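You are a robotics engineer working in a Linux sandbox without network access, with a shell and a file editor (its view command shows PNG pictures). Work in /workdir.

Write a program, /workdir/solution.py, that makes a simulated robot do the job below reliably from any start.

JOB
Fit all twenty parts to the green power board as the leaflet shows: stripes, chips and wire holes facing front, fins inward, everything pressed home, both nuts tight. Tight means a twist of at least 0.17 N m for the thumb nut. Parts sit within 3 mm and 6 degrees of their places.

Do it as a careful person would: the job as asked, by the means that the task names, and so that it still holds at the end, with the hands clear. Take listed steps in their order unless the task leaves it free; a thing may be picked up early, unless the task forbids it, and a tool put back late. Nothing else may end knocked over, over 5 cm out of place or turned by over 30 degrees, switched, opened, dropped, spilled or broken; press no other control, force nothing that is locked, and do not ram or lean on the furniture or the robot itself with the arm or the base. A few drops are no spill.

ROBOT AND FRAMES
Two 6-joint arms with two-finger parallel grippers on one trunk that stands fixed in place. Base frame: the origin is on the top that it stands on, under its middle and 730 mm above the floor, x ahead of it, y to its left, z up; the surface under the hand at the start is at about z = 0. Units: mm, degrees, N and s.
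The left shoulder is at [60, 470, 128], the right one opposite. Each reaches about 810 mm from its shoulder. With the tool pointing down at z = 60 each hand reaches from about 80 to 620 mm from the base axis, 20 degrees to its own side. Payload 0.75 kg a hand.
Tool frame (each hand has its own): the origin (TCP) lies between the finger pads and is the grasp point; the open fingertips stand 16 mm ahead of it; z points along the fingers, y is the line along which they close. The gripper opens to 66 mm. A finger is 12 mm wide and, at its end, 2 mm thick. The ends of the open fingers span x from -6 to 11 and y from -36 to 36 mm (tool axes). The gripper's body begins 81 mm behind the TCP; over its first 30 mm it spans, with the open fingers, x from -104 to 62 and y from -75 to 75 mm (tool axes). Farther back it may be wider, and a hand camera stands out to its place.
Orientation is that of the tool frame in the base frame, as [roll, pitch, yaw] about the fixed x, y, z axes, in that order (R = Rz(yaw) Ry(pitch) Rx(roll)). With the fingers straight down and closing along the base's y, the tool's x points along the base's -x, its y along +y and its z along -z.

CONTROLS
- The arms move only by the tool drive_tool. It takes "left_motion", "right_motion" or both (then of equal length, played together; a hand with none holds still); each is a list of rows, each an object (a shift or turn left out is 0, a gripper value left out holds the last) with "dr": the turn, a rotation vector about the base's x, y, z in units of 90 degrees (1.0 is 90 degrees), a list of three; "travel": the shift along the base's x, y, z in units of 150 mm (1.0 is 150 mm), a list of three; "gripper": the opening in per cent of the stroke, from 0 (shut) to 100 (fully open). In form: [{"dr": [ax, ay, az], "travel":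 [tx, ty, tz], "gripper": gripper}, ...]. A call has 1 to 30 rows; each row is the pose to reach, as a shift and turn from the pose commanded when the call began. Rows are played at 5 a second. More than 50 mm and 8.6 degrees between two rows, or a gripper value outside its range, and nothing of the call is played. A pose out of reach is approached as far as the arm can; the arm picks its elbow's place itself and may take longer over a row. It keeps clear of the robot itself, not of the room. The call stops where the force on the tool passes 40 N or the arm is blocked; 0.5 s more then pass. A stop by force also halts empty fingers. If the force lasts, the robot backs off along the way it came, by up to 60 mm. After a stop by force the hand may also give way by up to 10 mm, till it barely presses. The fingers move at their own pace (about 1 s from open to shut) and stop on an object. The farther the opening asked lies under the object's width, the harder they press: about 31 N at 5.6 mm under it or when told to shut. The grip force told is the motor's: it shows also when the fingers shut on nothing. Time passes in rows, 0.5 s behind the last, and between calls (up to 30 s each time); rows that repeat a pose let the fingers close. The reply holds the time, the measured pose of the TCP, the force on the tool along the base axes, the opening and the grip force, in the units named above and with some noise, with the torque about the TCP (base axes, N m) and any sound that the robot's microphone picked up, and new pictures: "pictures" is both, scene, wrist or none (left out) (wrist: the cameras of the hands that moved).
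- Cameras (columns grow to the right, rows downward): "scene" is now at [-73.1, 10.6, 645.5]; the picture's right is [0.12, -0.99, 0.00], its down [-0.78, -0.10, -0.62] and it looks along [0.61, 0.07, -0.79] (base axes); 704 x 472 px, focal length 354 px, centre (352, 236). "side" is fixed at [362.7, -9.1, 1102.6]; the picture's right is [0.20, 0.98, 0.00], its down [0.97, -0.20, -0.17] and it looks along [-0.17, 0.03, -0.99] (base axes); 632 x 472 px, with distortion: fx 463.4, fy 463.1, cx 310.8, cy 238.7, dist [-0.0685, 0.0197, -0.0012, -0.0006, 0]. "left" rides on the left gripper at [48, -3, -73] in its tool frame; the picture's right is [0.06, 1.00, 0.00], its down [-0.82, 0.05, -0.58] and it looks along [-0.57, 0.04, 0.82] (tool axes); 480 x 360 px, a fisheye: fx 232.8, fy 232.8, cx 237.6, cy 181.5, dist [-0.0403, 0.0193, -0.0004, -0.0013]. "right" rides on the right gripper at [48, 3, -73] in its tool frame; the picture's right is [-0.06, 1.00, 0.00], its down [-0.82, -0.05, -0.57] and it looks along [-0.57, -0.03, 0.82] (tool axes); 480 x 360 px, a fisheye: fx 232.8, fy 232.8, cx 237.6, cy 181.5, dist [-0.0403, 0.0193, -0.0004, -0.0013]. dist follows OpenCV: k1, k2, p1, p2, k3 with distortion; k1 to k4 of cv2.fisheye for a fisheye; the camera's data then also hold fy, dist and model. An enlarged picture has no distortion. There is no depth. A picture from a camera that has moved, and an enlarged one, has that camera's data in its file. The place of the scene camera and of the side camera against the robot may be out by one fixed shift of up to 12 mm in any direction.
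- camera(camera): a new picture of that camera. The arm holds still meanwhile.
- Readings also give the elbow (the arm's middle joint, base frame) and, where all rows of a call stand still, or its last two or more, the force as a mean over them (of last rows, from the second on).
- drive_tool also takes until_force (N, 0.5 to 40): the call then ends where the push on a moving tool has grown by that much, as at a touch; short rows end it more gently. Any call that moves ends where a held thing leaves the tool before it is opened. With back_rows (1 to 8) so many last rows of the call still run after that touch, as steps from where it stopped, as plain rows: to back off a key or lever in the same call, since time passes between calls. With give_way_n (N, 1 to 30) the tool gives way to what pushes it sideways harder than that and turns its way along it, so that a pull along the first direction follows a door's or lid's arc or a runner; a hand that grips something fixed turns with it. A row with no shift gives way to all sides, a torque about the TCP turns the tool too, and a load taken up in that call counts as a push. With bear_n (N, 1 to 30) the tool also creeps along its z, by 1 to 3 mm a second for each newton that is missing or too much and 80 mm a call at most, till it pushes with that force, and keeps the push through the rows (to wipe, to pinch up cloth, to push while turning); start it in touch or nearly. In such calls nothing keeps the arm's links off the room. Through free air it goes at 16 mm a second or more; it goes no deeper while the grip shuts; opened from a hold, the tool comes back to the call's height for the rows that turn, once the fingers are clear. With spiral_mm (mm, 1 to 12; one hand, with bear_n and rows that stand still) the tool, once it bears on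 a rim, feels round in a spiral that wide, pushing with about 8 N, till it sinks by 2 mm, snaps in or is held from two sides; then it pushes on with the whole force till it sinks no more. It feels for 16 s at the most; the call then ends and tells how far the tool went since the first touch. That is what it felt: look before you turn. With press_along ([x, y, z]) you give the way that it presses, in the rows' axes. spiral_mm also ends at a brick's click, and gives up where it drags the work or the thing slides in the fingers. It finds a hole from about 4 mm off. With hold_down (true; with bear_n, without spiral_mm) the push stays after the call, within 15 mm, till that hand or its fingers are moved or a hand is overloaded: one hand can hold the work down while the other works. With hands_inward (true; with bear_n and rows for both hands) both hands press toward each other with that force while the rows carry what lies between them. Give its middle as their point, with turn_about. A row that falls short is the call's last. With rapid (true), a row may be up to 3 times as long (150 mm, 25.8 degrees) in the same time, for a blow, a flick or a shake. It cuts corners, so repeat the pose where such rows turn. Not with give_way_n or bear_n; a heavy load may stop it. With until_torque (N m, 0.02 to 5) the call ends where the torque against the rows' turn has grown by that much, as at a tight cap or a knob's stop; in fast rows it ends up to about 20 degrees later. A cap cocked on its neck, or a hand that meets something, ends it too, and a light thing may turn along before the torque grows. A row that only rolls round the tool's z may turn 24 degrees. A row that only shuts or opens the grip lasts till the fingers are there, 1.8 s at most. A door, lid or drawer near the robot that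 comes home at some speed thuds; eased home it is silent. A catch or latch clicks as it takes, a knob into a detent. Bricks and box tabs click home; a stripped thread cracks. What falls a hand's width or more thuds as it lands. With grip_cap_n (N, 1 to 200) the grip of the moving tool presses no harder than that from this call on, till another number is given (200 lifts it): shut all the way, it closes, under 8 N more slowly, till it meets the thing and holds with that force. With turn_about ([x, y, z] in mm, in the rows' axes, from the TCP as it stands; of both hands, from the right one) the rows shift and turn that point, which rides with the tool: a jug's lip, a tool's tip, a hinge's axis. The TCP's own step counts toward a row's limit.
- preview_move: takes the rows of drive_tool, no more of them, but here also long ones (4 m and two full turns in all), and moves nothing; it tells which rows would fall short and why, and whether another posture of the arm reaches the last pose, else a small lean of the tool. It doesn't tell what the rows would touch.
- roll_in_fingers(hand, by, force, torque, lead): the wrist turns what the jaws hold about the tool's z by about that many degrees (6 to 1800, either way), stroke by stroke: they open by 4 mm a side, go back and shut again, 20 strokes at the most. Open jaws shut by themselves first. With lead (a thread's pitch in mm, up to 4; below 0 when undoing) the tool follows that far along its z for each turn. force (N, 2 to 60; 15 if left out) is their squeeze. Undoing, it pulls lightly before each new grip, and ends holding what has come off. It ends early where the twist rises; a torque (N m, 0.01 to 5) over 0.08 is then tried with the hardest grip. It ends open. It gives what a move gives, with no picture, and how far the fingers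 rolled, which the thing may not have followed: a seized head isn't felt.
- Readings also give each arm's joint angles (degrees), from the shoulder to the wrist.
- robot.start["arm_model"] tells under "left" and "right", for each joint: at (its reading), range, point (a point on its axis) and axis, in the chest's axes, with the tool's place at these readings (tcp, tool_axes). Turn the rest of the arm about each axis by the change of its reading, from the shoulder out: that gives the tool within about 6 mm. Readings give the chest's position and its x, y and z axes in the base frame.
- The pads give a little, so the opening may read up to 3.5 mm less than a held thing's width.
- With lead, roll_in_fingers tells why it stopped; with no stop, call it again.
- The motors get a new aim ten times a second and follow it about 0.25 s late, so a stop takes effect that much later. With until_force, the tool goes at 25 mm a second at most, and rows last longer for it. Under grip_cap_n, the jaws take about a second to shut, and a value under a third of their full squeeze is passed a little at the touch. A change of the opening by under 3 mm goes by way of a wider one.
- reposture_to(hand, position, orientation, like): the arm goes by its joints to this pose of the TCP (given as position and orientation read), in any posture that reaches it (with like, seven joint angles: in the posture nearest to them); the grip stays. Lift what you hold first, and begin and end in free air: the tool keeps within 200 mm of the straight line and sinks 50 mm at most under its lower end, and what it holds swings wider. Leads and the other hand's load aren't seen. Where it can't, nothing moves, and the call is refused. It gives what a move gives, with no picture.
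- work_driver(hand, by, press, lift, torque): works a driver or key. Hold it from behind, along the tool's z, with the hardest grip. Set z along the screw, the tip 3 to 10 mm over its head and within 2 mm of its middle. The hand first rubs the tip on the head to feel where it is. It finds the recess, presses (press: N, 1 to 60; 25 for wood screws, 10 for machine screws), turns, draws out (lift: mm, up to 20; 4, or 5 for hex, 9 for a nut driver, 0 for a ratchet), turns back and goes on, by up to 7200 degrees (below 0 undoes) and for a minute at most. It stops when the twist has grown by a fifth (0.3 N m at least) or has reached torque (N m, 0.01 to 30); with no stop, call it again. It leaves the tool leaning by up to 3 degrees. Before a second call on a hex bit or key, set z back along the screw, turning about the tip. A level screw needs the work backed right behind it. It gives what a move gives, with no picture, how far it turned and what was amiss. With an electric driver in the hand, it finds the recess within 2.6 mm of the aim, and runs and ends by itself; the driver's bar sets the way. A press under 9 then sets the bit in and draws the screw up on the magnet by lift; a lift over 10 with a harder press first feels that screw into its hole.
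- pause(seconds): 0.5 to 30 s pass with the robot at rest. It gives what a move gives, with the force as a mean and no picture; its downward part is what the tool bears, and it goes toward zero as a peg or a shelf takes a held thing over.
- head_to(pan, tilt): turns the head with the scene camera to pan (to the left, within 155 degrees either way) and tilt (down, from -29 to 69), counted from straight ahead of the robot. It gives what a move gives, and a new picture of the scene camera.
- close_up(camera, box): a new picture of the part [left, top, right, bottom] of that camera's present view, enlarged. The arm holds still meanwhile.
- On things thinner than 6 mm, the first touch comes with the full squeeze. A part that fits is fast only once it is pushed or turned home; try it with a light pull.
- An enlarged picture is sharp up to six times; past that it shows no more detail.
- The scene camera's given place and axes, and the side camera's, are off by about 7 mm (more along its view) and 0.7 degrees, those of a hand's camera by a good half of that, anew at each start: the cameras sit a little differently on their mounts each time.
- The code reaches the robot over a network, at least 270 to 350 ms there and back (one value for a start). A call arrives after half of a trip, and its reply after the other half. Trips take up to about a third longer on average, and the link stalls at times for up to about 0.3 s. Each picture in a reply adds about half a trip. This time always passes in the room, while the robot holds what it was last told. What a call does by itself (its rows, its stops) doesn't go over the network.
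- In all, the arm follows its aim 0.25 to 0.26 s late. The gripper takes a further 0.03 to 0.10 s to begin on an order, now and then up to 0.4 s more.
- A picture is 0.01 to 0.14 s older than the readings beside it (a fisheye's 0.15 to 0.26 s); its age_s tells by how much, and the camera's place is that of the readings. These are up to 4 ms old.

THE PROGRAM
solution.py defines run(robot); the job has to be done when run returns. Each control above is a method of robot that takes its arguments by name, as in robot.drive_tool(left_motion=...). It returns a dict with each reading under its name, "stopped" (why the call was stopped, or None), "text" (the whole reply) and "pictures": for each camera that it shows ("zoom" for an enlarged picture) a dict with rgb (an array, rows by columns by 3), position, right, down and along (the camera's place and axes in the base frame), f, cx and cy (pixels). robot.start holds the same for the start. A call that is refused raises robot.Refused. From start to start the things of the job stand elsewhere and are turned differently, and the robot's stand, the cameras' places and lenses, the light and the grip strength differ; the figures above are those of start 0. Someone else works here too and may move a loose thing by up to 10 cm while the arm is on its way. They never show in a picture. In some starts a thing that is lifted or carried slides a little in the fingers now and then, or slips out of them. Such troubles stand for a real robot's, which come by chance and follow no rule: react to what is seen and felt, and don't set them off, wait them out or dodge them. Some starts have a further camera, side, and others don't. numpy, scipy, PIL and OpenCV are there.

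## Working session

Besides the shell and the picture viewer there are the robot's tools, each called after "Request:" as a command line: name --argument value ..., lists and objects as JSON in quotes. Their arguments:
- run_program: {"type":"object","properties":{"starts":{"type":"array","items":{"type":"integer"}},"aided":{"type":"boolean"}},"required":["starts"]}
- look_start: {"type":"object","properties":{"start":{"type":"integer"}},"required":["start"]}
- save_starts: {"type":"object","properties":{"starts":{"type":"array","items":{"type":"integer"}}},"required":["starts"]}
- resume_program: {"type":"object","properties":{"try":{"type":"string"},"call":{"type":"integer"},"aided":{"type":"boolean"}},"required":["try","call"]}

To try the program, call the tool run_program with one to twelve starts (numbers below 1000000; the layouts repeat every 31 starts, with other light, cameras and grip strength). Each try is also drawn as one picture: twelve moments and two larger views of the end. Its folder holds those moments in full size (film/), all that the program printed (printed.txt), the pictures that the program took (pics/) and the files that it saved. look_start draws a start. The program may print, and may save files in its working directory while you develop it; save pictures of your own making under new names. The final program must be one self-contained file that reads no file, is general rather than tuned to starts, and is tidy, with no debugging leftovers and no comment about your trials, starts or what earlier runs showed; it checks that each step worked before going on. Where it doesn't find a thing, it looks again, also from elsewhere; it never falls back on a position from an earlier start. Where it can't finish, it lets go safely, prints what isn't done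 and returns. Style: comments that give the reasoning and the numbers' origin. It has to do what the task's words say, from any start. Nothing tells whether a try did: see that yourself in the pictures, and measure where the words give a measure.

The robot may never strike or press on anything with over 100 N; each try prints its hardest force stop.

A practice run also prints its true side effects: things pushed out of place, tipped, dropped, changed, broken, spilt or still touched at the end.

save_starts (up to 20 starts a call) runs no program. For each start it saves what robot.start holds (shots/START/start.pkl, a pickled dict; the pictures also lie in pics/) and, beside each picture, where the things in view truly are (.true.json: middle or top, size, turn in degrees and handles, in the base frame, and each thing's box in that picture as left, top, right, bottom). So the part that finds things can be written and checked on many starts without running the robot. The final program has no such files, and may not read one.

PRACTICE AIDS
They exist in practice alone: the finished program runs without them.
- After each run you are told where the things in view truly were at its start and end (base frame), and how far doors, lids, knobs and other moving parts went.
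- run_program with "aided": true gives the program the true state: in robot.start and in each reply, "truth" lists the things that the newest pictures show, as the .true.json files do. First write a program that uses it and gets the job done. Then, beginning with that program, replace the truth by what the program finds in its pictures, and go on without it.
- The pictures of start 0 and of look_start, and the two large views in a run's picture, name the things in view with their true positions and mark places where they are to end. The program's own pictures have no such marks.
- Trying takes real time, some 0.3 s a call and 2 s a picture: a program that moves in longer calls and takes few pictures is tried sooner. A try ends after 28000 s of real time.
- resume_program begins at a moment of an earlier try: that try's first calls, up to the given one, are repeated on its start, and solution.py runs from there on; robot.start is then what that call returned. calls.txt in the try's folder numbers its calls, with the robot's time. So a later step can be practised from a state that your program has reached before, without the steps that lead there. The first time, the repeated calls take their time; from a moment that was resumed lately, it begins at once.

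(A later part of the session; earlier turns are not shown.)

```bash
cd /workdir; cat src/d_arm.py
```

```text
# ------------------------------------------------------------------------------------------------
# One arm. Its readings lie up to 25 mm and 7 degrees from the truth, but steadily so: the hand's
# camera measures the difference. It is kept as nine numbers: an error of each joint's angle, and
# a shift of the whole arm, since the head's camera, which gives the world frame, sits out of place.
# ------------------------------------------------------------------------------------------------

JOINTS = [0, 1, 3, 4, 5, 6]                    # the third of the seven readings never moves
DOWN = pose(yaw=180, roll=180)                 # fingers down, closing along y, camera in front
TIPS = pose(2.5, 0, 16)                        # the middle between the fingertips, in the tool frame
FULL_OPENING = 66.0
WIDE = (80, 10, 400, 330)                      # the part of a hand's picture that looks past the fingers
# Friction stops each joint this far short of its aim (the shoulder's share grows with the reach),
# and the arm's weight pulls the joints off their aims by about the second set of angles.
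PLAY, PLAY_PER_MM = np.array([0.1, 0.3, 0.4, 0.2, 0.25, 0.2]), np.array([0, 0.0015, 0, 0, 0, 0])
USUAL_SAG, SAG_SPREAD = np.array([0, 0.7, 0.55, -0.1, -0.2, 0]), np.array([0.5, 1, 1, 0.5, 0.5, 0.5])
# The joints' springs in N mm per square degree, so that force x (mm per degree) / this is degrees.
STIFFNESS = np.array([13.0, 80.0, 70.0, 10.0, 11.0, 3.2])


class Trouble(Exception):
    """A step didn't work."""


class Mistaken(Trouble):
    """A part lies otherwise than was thought, and now it is known how."""


class Link:
    """The robot, with its newest readings."""

    def __init__(self, robot):
        self.robot, self.reading = robot, robot.start
        self.heard = ''           # sounds since this was last emptied

    def call(self, name, **arguments):
        try:
            reply = getattr(self.robot, name)(**arguments)
        except self.robot.Refused as refusal:
            raise Trouble(f'the robot refused: {refusal}') from refusal
        if 'left_position' in reply:
            self.reading = reply
        self.heard += str(reply.get('heard', ''))
        dbg_call(name, arguments, reply)  #DBG
        return reply

    def close_up(self, camera, pixels, size, least):
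        """An enlarged picture that holds the pixels, at least `least` wide."""
        middle = (pixels.min(0) + pixels.max(0)) / 2
        half = np.minimum(np.maximum(np.ptp(pixels, axis=0), least), size) / 2
        middle = np.clip(middle, half, size - half)
        frame = [int(round(v)) for v in np.r_[middle - half, middle + half]]
        return self.call('close_up', camera=camera, box=frame)['pictures']['zoom']


@functools.lru_cache(maxsize=64)
def fingers(opening):
    return Shape(finger_pair(opening))


@functools.lru_cache(maxsize=64)
def hand(opening):
    return Shape(finger_pair(opening) + gripper_body())


@functools.lru_cache(maxsize=64)
def hand_skin(opening):
    wedges, knuckles, shanks = (finger_pair(opening)[k::3] for k in range(3))
    return np.vstack([skin(wedges, 10), skin(knuckles, 1), skin(shanks, 3), skin(gripper_body(), 6)])


def blend(samples, q):
    """A smooth blend of (joint angles, value) samples that passes through the last one."""
    seen, values = (np.array(v) for v in zip(*samples[-60:]))

    def likeness(a, b, width):
        return np.exp(-0.5 * (((a[:, None] - b) / (width * np.array([1, 1, 1, 1, 1, 2]))) ** 2).sum(2))

    weights = np.linalg.solve(4 + likeness(seen, seen, 45) + 0.1 * np.eye(len(seen)), values)
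    here, last = (4 + likeness(np.array([q, seen[-1]]), seen, 45)) @ weights
    return here + (values[-1] - last) * likeness(q[None], seen[-1:], 25)[0, 0]


class Arm:
    def __init__(self, link, side):
        self.link, self.side = link, side
        start = link.reading
        model, chest = start['arm_model'][side], np.array(start['chest position'])
        self.rest, self.limits = np.array(model['at'])[JOINTS], np.array(model['range'])[JOINTS]
        self.points, self.axes = np.array(model['point'])[JOINTS] + chest, np.array(model['axis'])[JOINTS]
        self.axes /= norm(self.axes, axis=1)[:, None]
        self.sense = np.sign(self.axes[0, 2])    # the left arm's rolling joints count the other way
        self.ready = pose(270, -270 * self.sense, 230) @ DOWN        # in free air, on the way to everything
        self.rest_tool = pose(*(np.array(model['tcp']) + chest))
        self.rest_tool[:3, :3] = Rotation.from_matrix(np.array(model['tool_axes']).T).as_matrix()
        self.lens = {k: v for k, v in start['pictures'][side].items() if k != 'rgb'}
        self.lens_size = np.array(start['pictures'][side]['rgb'].shape[1::-1])
        self.mount = inv(self.read()) @ camera_pose(self.lens)
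        self.fixes = []           # (joint angles as read, error) of each look
        self.sag, self.sags = USUAL_SAG, []      # as it is now, and (joint angles, sag) at earlier stops
        self.command = self.read()               # the pose that the rows have come to
        self.adrift = True        # whether that is unsure, as it is after a stop
        self.held = None          # (shape, pose in the tool frame) of what the fingers hold
        self.parked = self.meets = False         # whether it is out of the way, or at the other hand

    # Kinematics

    def forward(self, q, jacobian=False):
        T, axes, points = np.eye(4), [], []
        for axis, point, angle in zip(self.axes, self.points, q - self.rest):
            axes.append(T[:3, :3] @ axis)
            points.append(apply(T, point))
            turn = step(np.r_[point, axis * angle])
            turn[:3, 3] -= turn[:3, :3] @ point
            T = T @ turn
        T = T @ self.rest_tool
        if jacobian:
            return T, np.r_[np.radians(np.cross(axes, T[:3, 3] - points)).T, np.transpose(axes)]
        return T

    def posture(self, T):
        """Rough joint angles for a pose, if there are any. The last three axes meet in the wrist."""
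        wrist = apply(T @ inv(self.rest_tool), self.points[4]) - self.points[1]
        upper, fore, span = norm(self.points[2] - self.points[1]), norm(self.points[4] - self.points[2]), norm(wrist)
        if not 100 < span < upper + fore - 1:
            return None
        heading, slope = np.degrees([np.arctan2(wrist[1], wrist[0]), np.arccos(wrist[2] / span)])
        # The elbow sits 11 degrees ahead of the line that the shoulder's angle is counted to.
        shoulder = slope - np.degrees(np.arccos((upper ** 2 + span ** 2 - fore ** 2) / (2 * upper * span))) - 11
        forearm = slope + np.degrees(np.arccos((fore ** 2 + span ** 2 - upper ** 2) / (2 * fore * span)))
        z = (inv(pose(yaw=heading, pitch=forearm)) @ T)[:3, :3]
        twist, bend, roll = np.degrees([np.arctan2(z[1, 2], z[0, 2]), np.arctan2(norm(z[:2, 2]), z[2, 2]),
                                        np.arctan2(z[2, 1], -z[2, 0])])
        return np.array([self.sense * heading, shoulder, forearm - shoulder, self.sense * twist, bend, self.sense * roll])

    def solve(self, T, q=None):
        """Joint angles for a pose, from a guess or in the usual posture; None if there are none."""
        q = self.posture(T) if q is None else q
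        for _ in range(0 if q is None else 40):
            now, jacobian = self.forward(q, True)
            miss = np.r_[T[:3, 3] - now[:3, 3], unstep(T @ inv(now))[3:]]
            if norm(miss) < 1e-3:
                return np.r_[q[:5], wrap(q[5])]
            change = np.linalg.lstsq(jacobian, miss, rcond=None)[0]
            q = q + change * min(1, 15 / np.abs(change).max())
        return None

    def get(self, name):
        return np.array(self.link.reading[f'{self.side}_{name}'])

    def read(self):
        return pose(*self.get('position'), *self.get('orientation')[::-1])

    def joints(self):
        q = self.get('joint angles')[JOINTS]
        exact = self.solve(self.read(), q)
        return q if exact is None else exact

    def error(self, q):
        return blend(self.fixes, q) if self.fixes else np.zeros(9)

    def least_error(self, q, T):
        """The least error that puts the tool at T for the readings q; 4 mm of shift count as much as a degree."""
        error, scale = np.zeros(9), np.r_[np.ones(6), 4, 4, 4]
        for _ in range(6):
            now, jacobian = self.forward(q + error[:6], True)
            jacobian = np.c_[jacobian, np.eye(6, 3)]
            miss = np.r_[T[:3, 3] - now[:3, 3] - error[6:], unstep(T @ inv(now))[3:]]
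            error = scale * (np.linalg.pinv(jacobian * scale) @ (miss + jacobian @ error))
        return error

    def tool(self):
        """Where the tool truly is, as far as is known."""
        q = self.joints()
        error = self.error(q)
        return pose(*error[6:]) @ self.forward(q + error[:6])

    def aim(self, T):
        """The joint readings at which the tool truly has the pose T; None if it's out of reach."""
        q = true = None
        for _ in range(3):          # the error depends a little on the answer
            error = self.error(q) if q is not None else self.fixes[-1][1] if self.fixes else np.zeros(9)
            true = self.solve(pose(*-error[6:]) @ T, true)
            if true is None:
                return None
            q = true - error[:6]
        inside = (q > self.limits[:, 0] + 2) & (q < self.limits[:, 1] - 2)
        return q if inside.all() else None

    def outward(self, T):
        """The level direction from the shoulder to a pose, and the distance."""
        way = np.r_[T[:2, 3] - self.points[0, :2], 0]
        return way / norm(way), norm(way)

    def within_reach(self, T):
        """A pose in free air, drawn towards the shoulder as far as it has to be."""
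        drawn = (pose(*-by * self.outward(T)[0]) @ T for by in (0, 10, 20, 35, 60, 100))
        return next((T for T in drawn if (q := self.aim(T)) is not None and q[2] > 24), T)

    # Moves

    def rows(self, path):
        return [{'travel': ((T[:3, 3] - self.command[:3, 3]) / 150).tolist(),
                 'dr': (unstep(T @ inv(self.command))[3:] / 90).tolist()} for T in path]

    def drive(self, path, opening=None, **options):
        """Commands a list of poses, five a second."""
        for first in range(0, len(path), 25):
            rows = self.rows(path[first:first + 25])
            if opening is not None:
                rows[0]['gripper'] = float(np.clip(100 * opening / FULL_OPENING, 0, 100))
            reply = self.link.call('drive_tool', **{self.side + '_motion': rows}, **options)
            self.command = path[first + len(rows) - 1]
            # A stop leaves the arm slack where it is; a search that ran out leaves it pulling sideways.
            if reply['stopped'] or 'spiral_mm' in options or any('out of reach' in key for key in reply):
                self.command, self.adrift = self.forward(self.joints() - self.sag), True
                if not reply['stopped']:
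                    self.regain_command()
                break
        self.check_hold()
        return reply

    def check_hold(self):
        if self.held and self.get('opening') < 0.3:
            self.held = None
            raise Trouble('it slipped out of the fingers')

    def by_joints(self, q):
        """Goes by the joints. Rows only tell changes; this move, to a pose given in full, makes the command known."""
        T = self.forward(q - self.sag)
        turn = Rotation.from_matrix(T[:3, :3]).as_euler('xyz', degrees=True)
        reply = self.link.call('reposture_to', hand=self.side, position=T[:3, 3].tolist(), orientation=turn.tolist(),
                               like=np.insert(q, 2, 0).tolist())
        self.command, self.adrift = T, False
        if reply['stopped']:
            self.command, self.adrift = self.forward(self.joints() - self.sag), True
        return reply

    def regain_command(self):
        with contextlib.suppress(Trouble):
            self.by_joints(self.joints())

    def swing(self, T):
        """Goes to a true pose through free air, for moves that turn the hand a long way."""
        self.sag, self.parked = USUAL_SAG, False
        try:
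            reply = self.by_joints(self.needed(T))
        except Trouble:               # the robot finds its way more easily from there
            self.by_joints(self.needed(self.ready))
            reply = self.by_joints(self.needed(T))
        self.check_hold()
        if reply['stopped']:
            raise Trouble('the hand met something')

    def commanded(self):
        q = self.solve(self.command, self.joints())
        return self.joints() if q is None else q

    def between(self, q0, q1, share):
        """A pose on the straight way. The hand turns as its joints would, so the wrist can't wind past its stop."""
        T = self.forward(q0 + share * (q1 - q0))
        T[:3, 3] = (1 - share) * self.forward(q0)[:3, 3] + share * self.forward(q1)[:3, 3]
        return T

    def line(self, q0, q1, pace):
        """Rows from q0 to q1 that start and end gently, at most `pace` mm and 8 degrees apart."""
        marks = [self.between(q0, q1, s) for s in np.linspace(0, 1, 9)]
        angle = 8 * max(norm(unstep(b @ inv(a))[3:]) for a, b in zip(marks, marks[1:]))
        count = int(np.ceil(1.3 * max(norm(marks[-1][:3, 3] - marks[0][:3, 3]) / pace, angle / 8, 0.1)))
        return [self.between(q0, q1, 0.5 * t + 0.5 * t * t * (3 - 2 * t)) for t in np.arange(1, count + 1) / count]

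    def needed(self, T):
        q = self.aim(T)
        if q is None:
            raise Trouble('out of reach')
        return q

    def clears_itself(self, T):
        """Whether the hand can come down on T without meeting the arm's own base or the mast."""
        outward, reach = self.outward(T)
        if reach > 280 and norm(T[:2, 3]) > 210:
            return True
        # The command may lie some millimetres lower and nearer than the pose that it brings about.
        joints = [self.aim(pose(*(shift - 5 * outward)) @ T) for shift in ((0, 0, 105), (0, 0, 50), (0, 0, -6))]
        if any(q is None for q in joints):
            return False
        path = self.line(self.commanded(), joints[0], 45)[::4] + [self.forward(q) for q in joints]
        reply = self.link.call('preview_move', **{self.side + '_motion': self.rows(path)})
        return not any('fall short' in key for key in reply)

    def lead(self, q, change):
        """What a command needs beyond the angles q for the joints to go on the way of `change`."""
        reach = self.outward(self.forward(q))[1]
        return np.clip(change / 0.1, -1, 1) * (PLAY + PLAY_PER_MM * reach) - self.sag

    def move(self, T, opening=None, pace=45.0, free=True):
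        """Goes straight to the true pose T.

        The first row takes up the joints' play, so that all of them set off together. A short move
        through `free` air shows how far the sag was misjudged.
        """
        self.parked = False
        if free and self.adrift:
            self.regain_command()
        q0, q1 = self.joints(), self.needed(T)
        early, late = self.solve(self.between(q0, q1, 0.05), q0), self.solve(self.between(q0, q1, 0.95), q1)
        if early is None or late is None:
            raise Trouble('out of reach')
        start = q0 + self.lead(q0, 20 * (early - q0))
        far = np.abs(q1 - q0)[:3].max() > 15
        if far:
            self.sags.append((q0, self.sag))
            weights = [np.exp(-0.5 * (norm((q - q1)[1:3]) / 15) ** 2) for q, _ in self.sags]
            self.sag = np.average([USUAL_SAG] + [sag for _, sag in self.sags], 0, [0.1] + weights)
        path = self.line(self.commanded(), start, 45) + self.line(start, q1 + self.lead(q1, 20 * (q1 - late)), pace)
        reply = self.drive(path + path[-1:] * int(far), opening)
        _pk.dump((DBG.n, self.side, free, far, bool(self.held), q0, q1, 20 * (q1 - late), self.joints(), self.commanded(), self.sag, pace, bool(reply['stopped'])), open('moves.pk', 'ab'))  #DBG
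        if free and reply['stopped']:
            raise Trouble('the hand met something')
        if free and not far:
            self.sag = self.sag + 0.5 * np.minimum(np.abs(q1 - q0) / 0.1, 1) * np.clip(self.joints() - q1, -0.6, 0.6)
            self.sag = np.clip(self.sag, USUAL_SAG - SAG_SPREAD, USUAL_SAG + SAG_SPREAD)
        note('    moved', unstep(inv(T @ DOWN) @ self.tool() @ DOWN), 'sag', self.sag, 'far' if far else '')  #DBG

    def miss(self, T, point):
        return apply(self.tool(), point) - apply(T, point)

    def home_in(self, T, point, aside, height=2.0, tries=3):
        """Moves to T until a point in the tool frame is that near its goal. Gives what is still missing."""
        for _ in range(tries):
            self.move(T, pace=12)
            miss = self.miss(T, point)
            if norm(miss[:2]) < aside and abs(miss[2]) < height:
                break
        return miss

    def press(self, T, force, point):
        """Bears down, at a point in the tool frame, on what holds the tool at the true pose T.

        Each joint is bent by just what that force asks of it, so that nothing is pushed sideways.
        """
        q = self.needed(T)
        tool, jacobian = self.forward(q, True)
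        lever = apply(tool, point) - tool[:3, 3]
        sinking = -(jacobian[2] + np.radians(np.cross(jacobian[3:].T, lever)[:, 2]))
        downward = np.linalg.solve(jacobian, [0, 0, -3, 0, 0, 0])
        path = self.line(self.commanded(), q + self.lead(q, downward) + force * sinking / STIFFNESS, 5)
        return self.drive(path + path[-1:] * 2)

    def slacken(self, opening=None):
        """Takes the command back to where the arm is."""
        path = self.line(self.commanded(), self.joints() - self.sag, 8)
        return self.drive(path + path[-1:] * (1 if opening is None else 2), opening)

    def rolled(self):
        """How far the last joint stands from its middle, counted like `roll`."""
        return self.sense * self.joints()[5]

    def roll(self, angle, pace=20.0, **options):
        """Turns the last joint alone, clockwise from above for a positive angle."""
        turns = np.linspace(0, angle, int(np.ceil(abs(angle) / pace)) + 1)[1:]
        return self.drive([self.command @ pose(yaw=a) for a in turns], **options)

    def grip(self, opening):
        return self.drive([self.command], float(min(opening, FULL_OPENING)))

    # Looks

    def view(self, points=None):
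        """A picture of the hand's camera: a wide one, or an enlarged one of points in the tool frame."""
        if points is None:
            pixels = np.reshape(WIDE, (2, 2))
        else:
            p = apply(inv(self.mount), points)
            radius = np.hypot(p[:, 0], p[:, 1])[:, None] + 1e-9
            pixels = self.lens['f'] * p[:, :2] / radius * np.arctan2(radius, p[:, 2:]) + (self.lens['cx'], self.lens['cy'])
            pixels = np.clip(np.vstack([pixels - 12, pixels + 12]), WIDE[:2], WIDE[2:])
        picture = self.link.close_up(self.side, pixels, self.lens_size, 80)
        tool = self.tool()
        return View(picture, tool @ self.mount, self.carried(tool)[:1])

    def carried(self, tool):
        """The fingers and what they hold, for the tool at a given pose."""
        things = [(fingers(round(float(self.get('opening')))), tool)]
        return things + ([(self.held[0], tool @ self.held[1])] if self.held else [])

    def measure_mount(self):
        """The camera sits some millimetres off its stated place; the fingertips show by how much.

        A look at another opening has to bear the result out.
        """
        for count, opening in enumerate((40, 26, 48, 32)):
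            self.grip(opening)
            view = self.view(apply(TIPS, [(x, y, z) for x in (-15, 15) for y in (-40, 40) for z in (0, -30)]))
            view.T = self.mount
            tips = Shape(finger_pair(float(self.get('opening'))))
            fit = Fit([view], [(tips, np.eye(4))], [], self.mount, [4, 4, 5, 0.15, 0.15, 0.3])
            dbg_fit('mount', fit, view)  #DBG
            if fit.quality > 0.6:
                agrees = count and norm(fit.step[:3]) < 1.5
                self.mount = self.mount @ step(-fit.step / 2) if agrees else inv(fit.move) @ self.mount
                if agrees:
                    return
        raise Trouble('the fingers are not seen')

    def take_bearings(self, things, pivot):
        """Looks at things whose poses are known and learns where the tool is. Gives the picture."""
        view, q = self.view(), self.joints()
        cover = self.carried(view.T @ inv(self.mount))
        near = self.fixes and np.abs(q - self.fixes[-1][0]).max() < 15
        doubts = [[1.5, 1.5, 2, 0.7, 0.7, 0.7]] if near else []
        fit, move = None, np.eye(4)
        for doubt in doubts + ([[4, 4, 4, 1.5, 1.5, 1.5]] if self.fixes else []):
            fit = Fit([view], things, cover, pivot, doubt)
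            if fit.quality > 0.65:
                break
        if not fit or fit.quality <= 0.65:
            for _, rough in find(view, things, pivot, 45, range(-9, 10, 3), 1.8, cover=cover)[:3]:
                other = Fit([view], [(shape, rough @ T) for shape, T in things], cover, rough @ pivot, [3, 3, 9, 3, 3, 2.5])
                if not fit or other.quality > fit.quality:
                    fit, move = other, rough
                if fit.quality > 0.65:
                    break
        dbg_fit('bearings', fit, view, unstep(inv(pivot) @ fit.move @ move @ pivot))  #DBG
        if fit.quality < 0.5 or fit.count < 60:
            return None
        # Once both supports have been seen, a great jump means that one has been shifted, or mistaken.
        if len(self.fixes) > 1 and norm(unstep(inv(pivot) @ fit.move @ move @ pivot)[:3]) > 22:
            return None
        view.T = inv(fit.move @ move) @ view.T
        self.fixes.append((q, self.least_error(q, view.T @ inv(self.mount))))
        return view
```

```bash
cd /workdir; cat src/f_bench.py src/g_plan.py
```

```text
# ------------------------------------------------------------------------------------------------
# What stands where. All poses are in one world frame: the base frame as the head's camera sees it,
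# levelled on the board.
# ------------------------------------------------------------------------------------------------

BOARD_HEIGHT, MAT_HEIGHT = 22.0, 14.0          # top faces of the board and of the foam, over the table


class Bench:
    """The three supports, that is the board and the left and the right mat, and the parts on them."""

    def __init__(self, link):
        self.link, self.parts = link, kit()
        self.shapes = {'board': Shape(board()), 'left': Shape(mat(125, 122.5)), 'right': Shape(mat(100, 110))}
        self.table = Shape(table()), np.eye(4)
        self.T = {}
        self.head = self.eye = None
        self.first_views = []     # the table as it was at first

    def place(self, part):
        return self.T['board'] @ part.place

    def usual(self, part):
        """A part's poses in its mat and on the board."""
        return self.T[part.side] @ part.rest, self.place(part)

    def on(self, support, but=None):
        """A support and its parts. The board's own print is a better guide than parts that have play."""
        if support == 'board':
            parts = [(p.shape.blank, p.T) for p in self.parts if p.state == 'fitted' and p is not but]
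        else:
            parts = [(p.shape, p.T) for p in self.parts if p.state == 'packed' and p.side == support and p is not but]
        return [(self.shapes[support], self.T[support]), *parts]

    def everything(self, but=None):
        return [thing for support in self.T for thing in self.on(support, but)] + [self.table]

    def nearest(self, point):
        return min(self.T, key=lambda support: norm(self.T[support][:2, 3] - point[:2]))

    def bare(self):
        """Places on the table, in front of the board's jig and beside the mast."""
        return [(self.T['board'][0, 3] - 185, y) for y in (-170, -130, 130, 170)]

    def ground(self, point):
        """The height of the support or the table under a point."""
        things = [(self.shapes[support], T) for support, T in self.T.items()]
        return max(0.0, 200 - cast(things, np.r_[point[:2], 200], np.array([[0, 0, -1.0]]))[0][0])

    def sunk(self, points):
        """How deep the points lie under the top of the table or of a support, at most."""
        depths = [-points[:, 2]]
        for support, T in self.T.items():
            local, top = apply(inv(T), points), self.shapes[support].solids[0].points.max(0)
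            depths.append((top - np.c_[np.abs(local[:, :2]), local[:, 2]]).min(1))
        return np.max(depths)

    def view(self, points):
        """An enlarged picture of the head's camera that holds the points."""
        p = apply(inv(self.eye), points)
        pixels = self.head['f'] * p[:, :2] / p[:, 2:] + (self.head['cx'], self.head['cy'])
        return View(self.link.close_up('scene', pixels, self.head['size'], self.head['size'] / 6), self.eye)

    def overview(self):
        fields = [((90, 560), y) for y in (340, 0, -340)] + [((-70, 130), y) for y in (200, -200)]
        return [self.view([(x, y + side, 0) for x in span for side in (-200, 200)]) for span, y in fields]

    def search(self, things, about, reach, yaws, doubt):
        """The pose of a group of things that stands within `reach` of the pose `about`."""
        def placed(T):
            return [(shape, T @ own) for shape, own in things]

        view = self.view(corners(things[0][0], about, reach) * (1, 1, 0))
        for _, move in find(view, placed(about), about, reach, yaws, 3.0)[:3]:
            T = move @ about
            close = self.view(np.vstack([corners(shape, own, 8) for shape, own in placed(T)]))
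            fit = Fit([close], placed(T), [], T, doubt)
            dbg_fit('search', fit, close)  #DBG
            if fit.quality > 0.55:
                return fit.move @ T
        raise Trouble('the board or a mat is not seen')

    def survey(self, tilt):
        picture = self.link.call('head_to', pan=0, tilt=tilt)['pictures']['scene']
        self.head = {k: picture[k] for k in ('f', 'cx', 'cy')} | {'size': np.array(picture['rgb'].shape[1::-1])}
        self.eye = camera_pose(picture)
        T = self.search([(self.shapes['board'], np.eye(4))], pose(340, 40, BOARD_HEIGHT), 110, range(-12, 13, 4),
                        [3, 3, 10, 1, 1, 2])
        # The head's camera errs mostly along its view, and the board is level at a known height.
        ray = T[:3, 3] - self.eye[:3, 3]
        self.T['board'] = pose(*(T[:3, 3] + ray * (BOARD_HEIGHT - T[2, 3]) / ray[2]), yaw_of(T))
        self.eye = self.T['board'] @ inv(T) @ self.eye
        for side, y in (('left', 385), ('right', -290)):
            self.find_mat(side, pose(330, y, MAT_HEIGHT), 140, 48)
        self.first_views = self.overview()
        note('board', {k: unstep(v) for k, v in self.T.items()})  #DBG

    def find_mat(self, side, about, reach, turn):
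        packed = [p for p in self.parts if p.side == side and p.state == 'packed']
        things = [(self.shapes[side], np.eye(4))] + [(p.shape, p.rest) for p in packed]
        T = self.search(things, about, reach, range(-turn, turn + 1, 4), [3, 3, 0.5, 0.1, 0.1, 3])
        self.T[side] = pose(*T[:2, 3], MAT_HEIGHT, yaw_of(T))
        for part in packed:
            part.T = self.T[side] @ part.rest

    def sightings(self, part):
        """Places at which the head seems to see a lost part, the plainest first."""
        known = self.everything(part)
        gone = [(p.shape, self.usual(p)[0]) for p in self.parts if p.state != 'packed']
        found = [spot for view, first in zip(self.overview(), self.first_views)
                 for spot in spots(view, part.shape, known, (first, gone), 4)]
        points = [point for _, point in sorted(found, key=lambda spot: -spot[0])]
        return [p for k, p in enumerate(points) if all(norm(p - other) > 20 for other in points[:k])]
# ------------------------------------------------------------------------------------------------
# Choosing grips. A route is a list of grips: the first picks the part up and the last fits it.
# Usually they are one. A part that lies on its side is turned upright by handing it over, and if
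# only one hand reaches both the part and its place, by handing it back.
# Costs are weighed so that a millimetre of missing room counts 2 and ten degrees of lean count 1.
# ------------------------------------------------------------------------------------------------

CLEAR = 108.0              # height at which things cross the table; the highest part ends at 90
MEETING = (200, 0, 220)    # where the hands meet: over the bare table in front of the board
LEANS = (0, 8, -8, 15, -15, 22, -22, 30, -30, 38, -38, 45, -45)

# `pose` is the tool's in the part's frame; `twin` is the turn of the part that the grip takes for upright.
Grip = collections.namedtuple('Grip', 'cost arm pose width opening twin', defaults=[np.eye(4)])


def cheapest(grips):
    return sorted((grip for grip in grips if grip.cost < np.inf), key=lambda grip: grip.cost)


def opened(width, play=14):
    return round(min(width + play, FULL_OPENING))


def embraces(part, grip, width):
    """Whether the fingertips are the first of the hand to meet the part, and meet it where it is that wide."""
    things, span = [(part.shape, np.eye(4))], 2000.0
    for side in (-1, 1):
        origin = apply(grip @ TIPS, (0, 1000 * side, 0))
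        rays = apply(grip @ TIPS, [(0, 0, -back) for back in (0, 3, 6, 12)]) - origin
        span = span - cast(things, origin, rays / norm(rays, axis=1)[:, None])[0]
    return span.max() > 0.85 * width - 0.5 and gap(apply(grip, hand_skin(round(width + 2))), things) > 0


def room_for(tool, opening, things):
    """The hand's distance from the things. A thin post may pass between the hand's points, so theirs count too."""
    theirs = np.vstack([apply(T, shape.points) for shape, T in things])
    return min(gap(apply(tool, hand_skin(opening)), things), gap(theirs[theirs[:, 2] > 30], [(hand(opening), tool)]))


def strain(arm, tool, opening, things):
    """The cost of having the hand at a pose among the things."""
    q = arm.aim(tool)
    if q is None or arm.aim(raised(tool, 25)) is None or abs(q[5]) > 168 or abs(q[3]) > 110:
        return np.inf
    points = hand_skin(opening)
    room, body = room_for(tool, opening, things), apply(tool, points[points[:, 2] < -60])[:, 2].min()
    # A straight elbow or wrist makes the hand hard to steer; a low body may meet what has no model.
    return np.inf if room <= 0 else (2 * max(0, 5 - room) + 0.2 * max(0, 50 - q[2]) + 0.8 * max(0, 44 - q[2])
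                                     + 0.3 * max(0, 30 - q[4]) + 0.02 * max(0, abs(q[5]) - 90) + 0.2 * max(0, 55 - body))


def fitting_grips(part, arms, bench):
    grips = []
    for (rank, (width, frame)), half in itertools.product(enumerate(part.pinches), (0, 180)):
        # A nut has to turn about the wrist's axis. Other parts are tipped a little by a leaning hand's push.
        for lean in (0,) if part.stop else LEANS:
            grip = grip_at(frame @ pose(yaw=half), lean)
            for arm in arms if embraces(part, grip, width) else ():
                cost = strain(arm, bench.place(part) @ grip, opened(width, 8), bench.on('board', part))
                grips.append(Grip(cost + 1.5 * rank + 0.07 * abs(lean), arm, grip, width, opened(width)))
    # A packed part is kept the way round that it came, if that can be done.
    extra = [0] + [8 * (part.state == 'packed')] * len(part.twins)
    return cheapest(g._replace(cost=g.cost + cost, pose=twin @ g.pose, twin=twin)
                    for g in cheapest(grips) for twin, cost in zip(part.twins, extra))


def holding_grips(part, arms):
    """Grips from all sides. Where there is room the tips go past the middle, which holds round things better."""
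    grips = []
    for (width, frame), half, lean in itertools.product(part.holds, (0, 180), range(0, 360, 15)):
        for depth, cost in ((2, 0), (0, 1), (-4, 4)):
            grip = grip_at(frame @ pose(yaw=half), lean) @ pose(z=depth)
            if embraces(part, grip, width):
                cost += 0.08 * norm(frame[:3, 3] - part.shape.middle)
                grips += [Grip(cost, arm, grip, width, opened(width)) for arm in arms]
    return grips


def pick_pose(part, grip):
    """The tool's pose for picking. Fingers that are nearly level are kept so, and over the ground, or one would miss a flat part."""
    tips = part.T @ grip.pose @ TIPS
    if abs(tips[2, 1]) < 0.15:
        tips[:3, :3] = Rotation.align_vectors([tips[:3, 1] * (1, 1, 0)], [tips[:3, 1]])[0].as_matrix() @ tips[:3, :3]
    short = apply(part.T, part.shape.points)[:, 2].min() + 0.5 - (tips[2, 3] - 5 * abs(tips[2, 0]))
    return raised(tips, np.clip(short, 0, 3)) @ inv(TIPS)


def way_up(tool):
    """The steepest way that the hand can come and go with a finger on either side of a thing."""
    up = (0, 0, 1) - tool[2, 1] * tool[:3, 1]
    return up / norm(up)


def as_pick(grip, part, things):
    """The grip, with the cost of picking the part up with it added."""
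    tool = pick_pose(part, grip)
    tilt, askew = slant(tool[:3, 2], (0, 0, -1)), abs(90 - slant(tool[:3, 1], (0, 0, 1)))
    if tilt > 50 or gap(apply(tool, hand_skin(round(grip.width + 2))), things) <= 0:          # nothing else may be pinched
        return grip._replace(cost=np.inf)
    cost, opening = min((strain(grip.arm, tool, opened(grip.width, play), things) + extra, opened(grip.width, play))
                        for play, extra in ((14, 0), (8, 3)))
    if cost < np.inf and askew > 10 and min(room_for(pose(*way_up(tool) * by) @ tool, opening, things) for by in (15, 35)) <= 0:
        return grip._replace(cost=np.inf)
    repeats = sum(norm(T[:3, 3] - tool[:3, 3]) < 12 and angle_between(T, tool) < 20 for T in part.tried)
    return grip._replace(cost=grip.cost + cost + 0.03 * tilt + 0.05 * askew + 3 * repeats, opening=opening)


def crowding(a, b):
    """The cost of two hands' holding a part together, while either of them opens."""
    room = 30.0
    for one, other, opening in ((a, b, round(a.width)), (a, b, a.opening), (b, a, b.opening)):
        shut = round(other.width)
        room = min(room, gap(apply(one.pose, hand_skin(opening)), [(hand(shut), other.pose)]),
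                   gap(apply(other.pose, hand_skin(shut)), [(hand(opening), one.pose)]))
        if room < 3:
            return np.inf
    return max(0, 9 - room)


def facing(grips, others):
    """For each grip and each of the others, the other's cost and that of not coming from the opposite side."""
    ways, other_ways = (np.reshape([g.pose[:3, 2] for g in group], (-1, 3)) for group in (grips, others))
    angles = np.degrees(np.arccos(np.clip(ways @ other_ways.T, -1, 1)))
    two_hands = np.outer([g.arm.sense for g in grips], [g.arm.sense for g in others]) < 0
    return np.where(two_hands & (angles > 84), 0.04 * (180 - angles) + [g.cost for g in others], np.inf)


def partners(grip, others, outlook=0.0):
    """Up to three grips of the other hand to take the part from this one, with the cost of that added.

    `outlook` is the least that each of them will cost afterwards.
    """
    costs = facing([grip], others)[0]
    tried = (others[k]._replace(cost=costs[k] + crowding(grip, others[k]))
             for k in np.argsort(costs + outlook)[:40] if (costs + outlook)[k] < np.inf)
    return cheapest(itertools.islice((g for g in tried if g.cost < np.inf), 3))


def routes(part, arms, bench):
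    """The routes for a part, about the cheapest first. One that ends with None only takes it to the bare table."""
    things, ends = bench.everything(part), fitting_grips(part, arms, bench)
    direct = cheapest(as_pick(grip, part, things) for grip in ends)
    yield from ([grip] for grip in direct if grip.cost < 12)
    holds = holding_grips(part, arms)
    picks = cheapest(as_pick(grip, part, things) for grip in holds)
    starts = [[start for start in picks if start.arm is arm][:60] for arm in arms]

    def cost(route):          # a hand-over counts 5; a part that is laid down is no nearer to its place
        return sum(grip.cost + 5 if grip else 45 for grip in route) - 5

    found = [[grip] for grip in direct if grip.cost >= 12]
    found += [[start, end] for own in starts for start in own for end in partners(start, ends)[:1]]
    yield from sorted((route for route in found if cost(route) < 20), key=cost)[:30]
    found, outlook = [route for route in found if cost(route) >= 20], facing(holds, ends).min(1, initial=np.inf)
    for start in (start for own in starts for start in own[:30:2]):
        found += [[start, hold, end] for hold in partners(start, holds, outlook) for end in partners(hold, ends)[:1]]
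        found += [[start, None]]
    yield from sorted(found, key=cost)[:100]


def meeting(part, hands):
    """A pose of the part at which two hands, given as (arm, tool's pose in the part's frame), both reach it well."""
    across = sum(arm.sense * grip[:3, 2] for arm, grip in hands)
    level = step(np.r_[0, 0, 0, Rotation.align_vectors([[0, 1, 0]], [across])[0].as_rotvec(degrees=True)])
    best, least = None, np.inf
    for spin, yaw in itertools.product(range(0, 360, 15), (0, -20, 20)):
        T, cost = pose(*MEETING, yaw, spin) @ level @ pose(*-part.shape.middle), 0.0
        for (arm, grip), back in itertools.product(hands, (0, 80)):
            tool = T @ grip @ pose(z=-back)
            q = arm.aim(tool)
            if q is None or max(abs(q[3]), abs(q[5])) > 160 or apply(tool, hand_skin(40))[:, 2].min() < CLEAR:
                cost = np.inf
                break
            cost += 0.02 * abs(q[3]) + 0.01 * abs(q[5]) + 0.3 * max(0, 35 - q[4]) + 0.3 * max(0, q[4] - 110)
        if cost < least:
            best, least = T, cost
    return best
```

```bash
cd /workdir; cat exp/drop.py; ls exp; cat dev/ed.py; cat dev/lg.sh
```

```text
PLAN = {31: [(0, .5), (9, .3)], 32: [(7, .1), (6, .5)], 33: [(7, .8), (10, .85)], 34: [(6, 0), (7, .45)], 35: [(18, .4), (9, .7)], 36: [(13, .6), (2, .2)], 37: [(5, .3), (16, .2)], 38: [(19, .3), (10, 0)], 39: [(1, .7), (8, .8)], 40: [(7, 0), (9, .5)], 41: [(6, .9), (11, .8)], 42: [(9, .1), (4, .8)]}
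TRIES = 6


def run(robot):
    import traceback
    job = Job(robot); job.prepare(); DBG.views = True
    for k, share in PLAN[start_id(robot)]:
        part = job.bench.parts[k]
        try:
            arm = job.fetch(part)
            job.rise(arm)
            T = arm.tool(); way = np.r_[job.bench.place(part)[:2, 3] - T[:2, 3], 0]
            if share: arm.move(pose(*share * way) @ T)
            arm.held = None
            arm.move(pose(*(share * way + 70 * way / norm(way))) @ T, opening=66)
        except Trouble as e:
            note('TROUBLE before', e)
        part.state = 'lost'; note('DROPPED', part.name)
        job.free_hands(); dbg_state(f'dropped{k}', job)
        for attempt in range(TRIES):
            try:
                if k in (11, 12, 13):
                    job.free_hands(); job.locate(part); arm = job.fetch(part)
                    job.travel(arm, job.over_place(arm, part, part.travel + 24)); job.sight_place(arm, part, [1.5, 0.8, 3, 1.5, 3, 1.5])
                else:
                    job.attempt(part)
                print('DONE', DBG.n, part.name); note('DONE', part.name)
                break
            except Trouble as e:
                note('TROUBLE', part.name, e); print('TROUBLE', DBG.n, part.name, e); part.state = 'stray' if isinstance(e, Mistaken) else 'lost'
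            except Exception:
                print(traceback.format_exc()[-600:]); return
    try: job.free_hands()
    except Trouble as e: print(e)
drop.py
e1.py
e10.py
e11.py
e12.py
e13.py
e14.py
e2.py
e3.py
e4.py
e5.py
e6.py
e7.py
e8.py
e9.py
full.py
nogrip.py
stair.py
def edit(f,*pairs):
    s=open(f).read()
    for a,b in pairs:
        assert s.count(a)==1,(f,a,s.count(a))
        s=s.replace(a,b)
    open(f,'w').write(s)
def between(f,a,b,new):
    s=open(f).read(); i=s.index(a); j=s.index(b,i); open(f,'w').write(s[:i]+new+s[j:])
def sub(name,a,b): edit(f'/workdir/src/{name}.py',(a,b))
#!/bin/bash
# lg.sh run from to [grep -v pattern]
awk -v a=${2:-0} -v b=${3:-99999} '$1>=a && $1<=b' /workdir/runs/$1/log.txt | grep -v "${4:-  drive }" | sed -E 's/ \+- \[.*//; s/\[ +/[/g; s/ +\]/]/g; s/  +/ /g; s/([0-9]\.[0-9])[0-9]/\1/g; s/\. / /g; s/\.\]/]/g; s/ q0\.([0-9]) / q.\1 /' | cut -c1-${W:-150}
```

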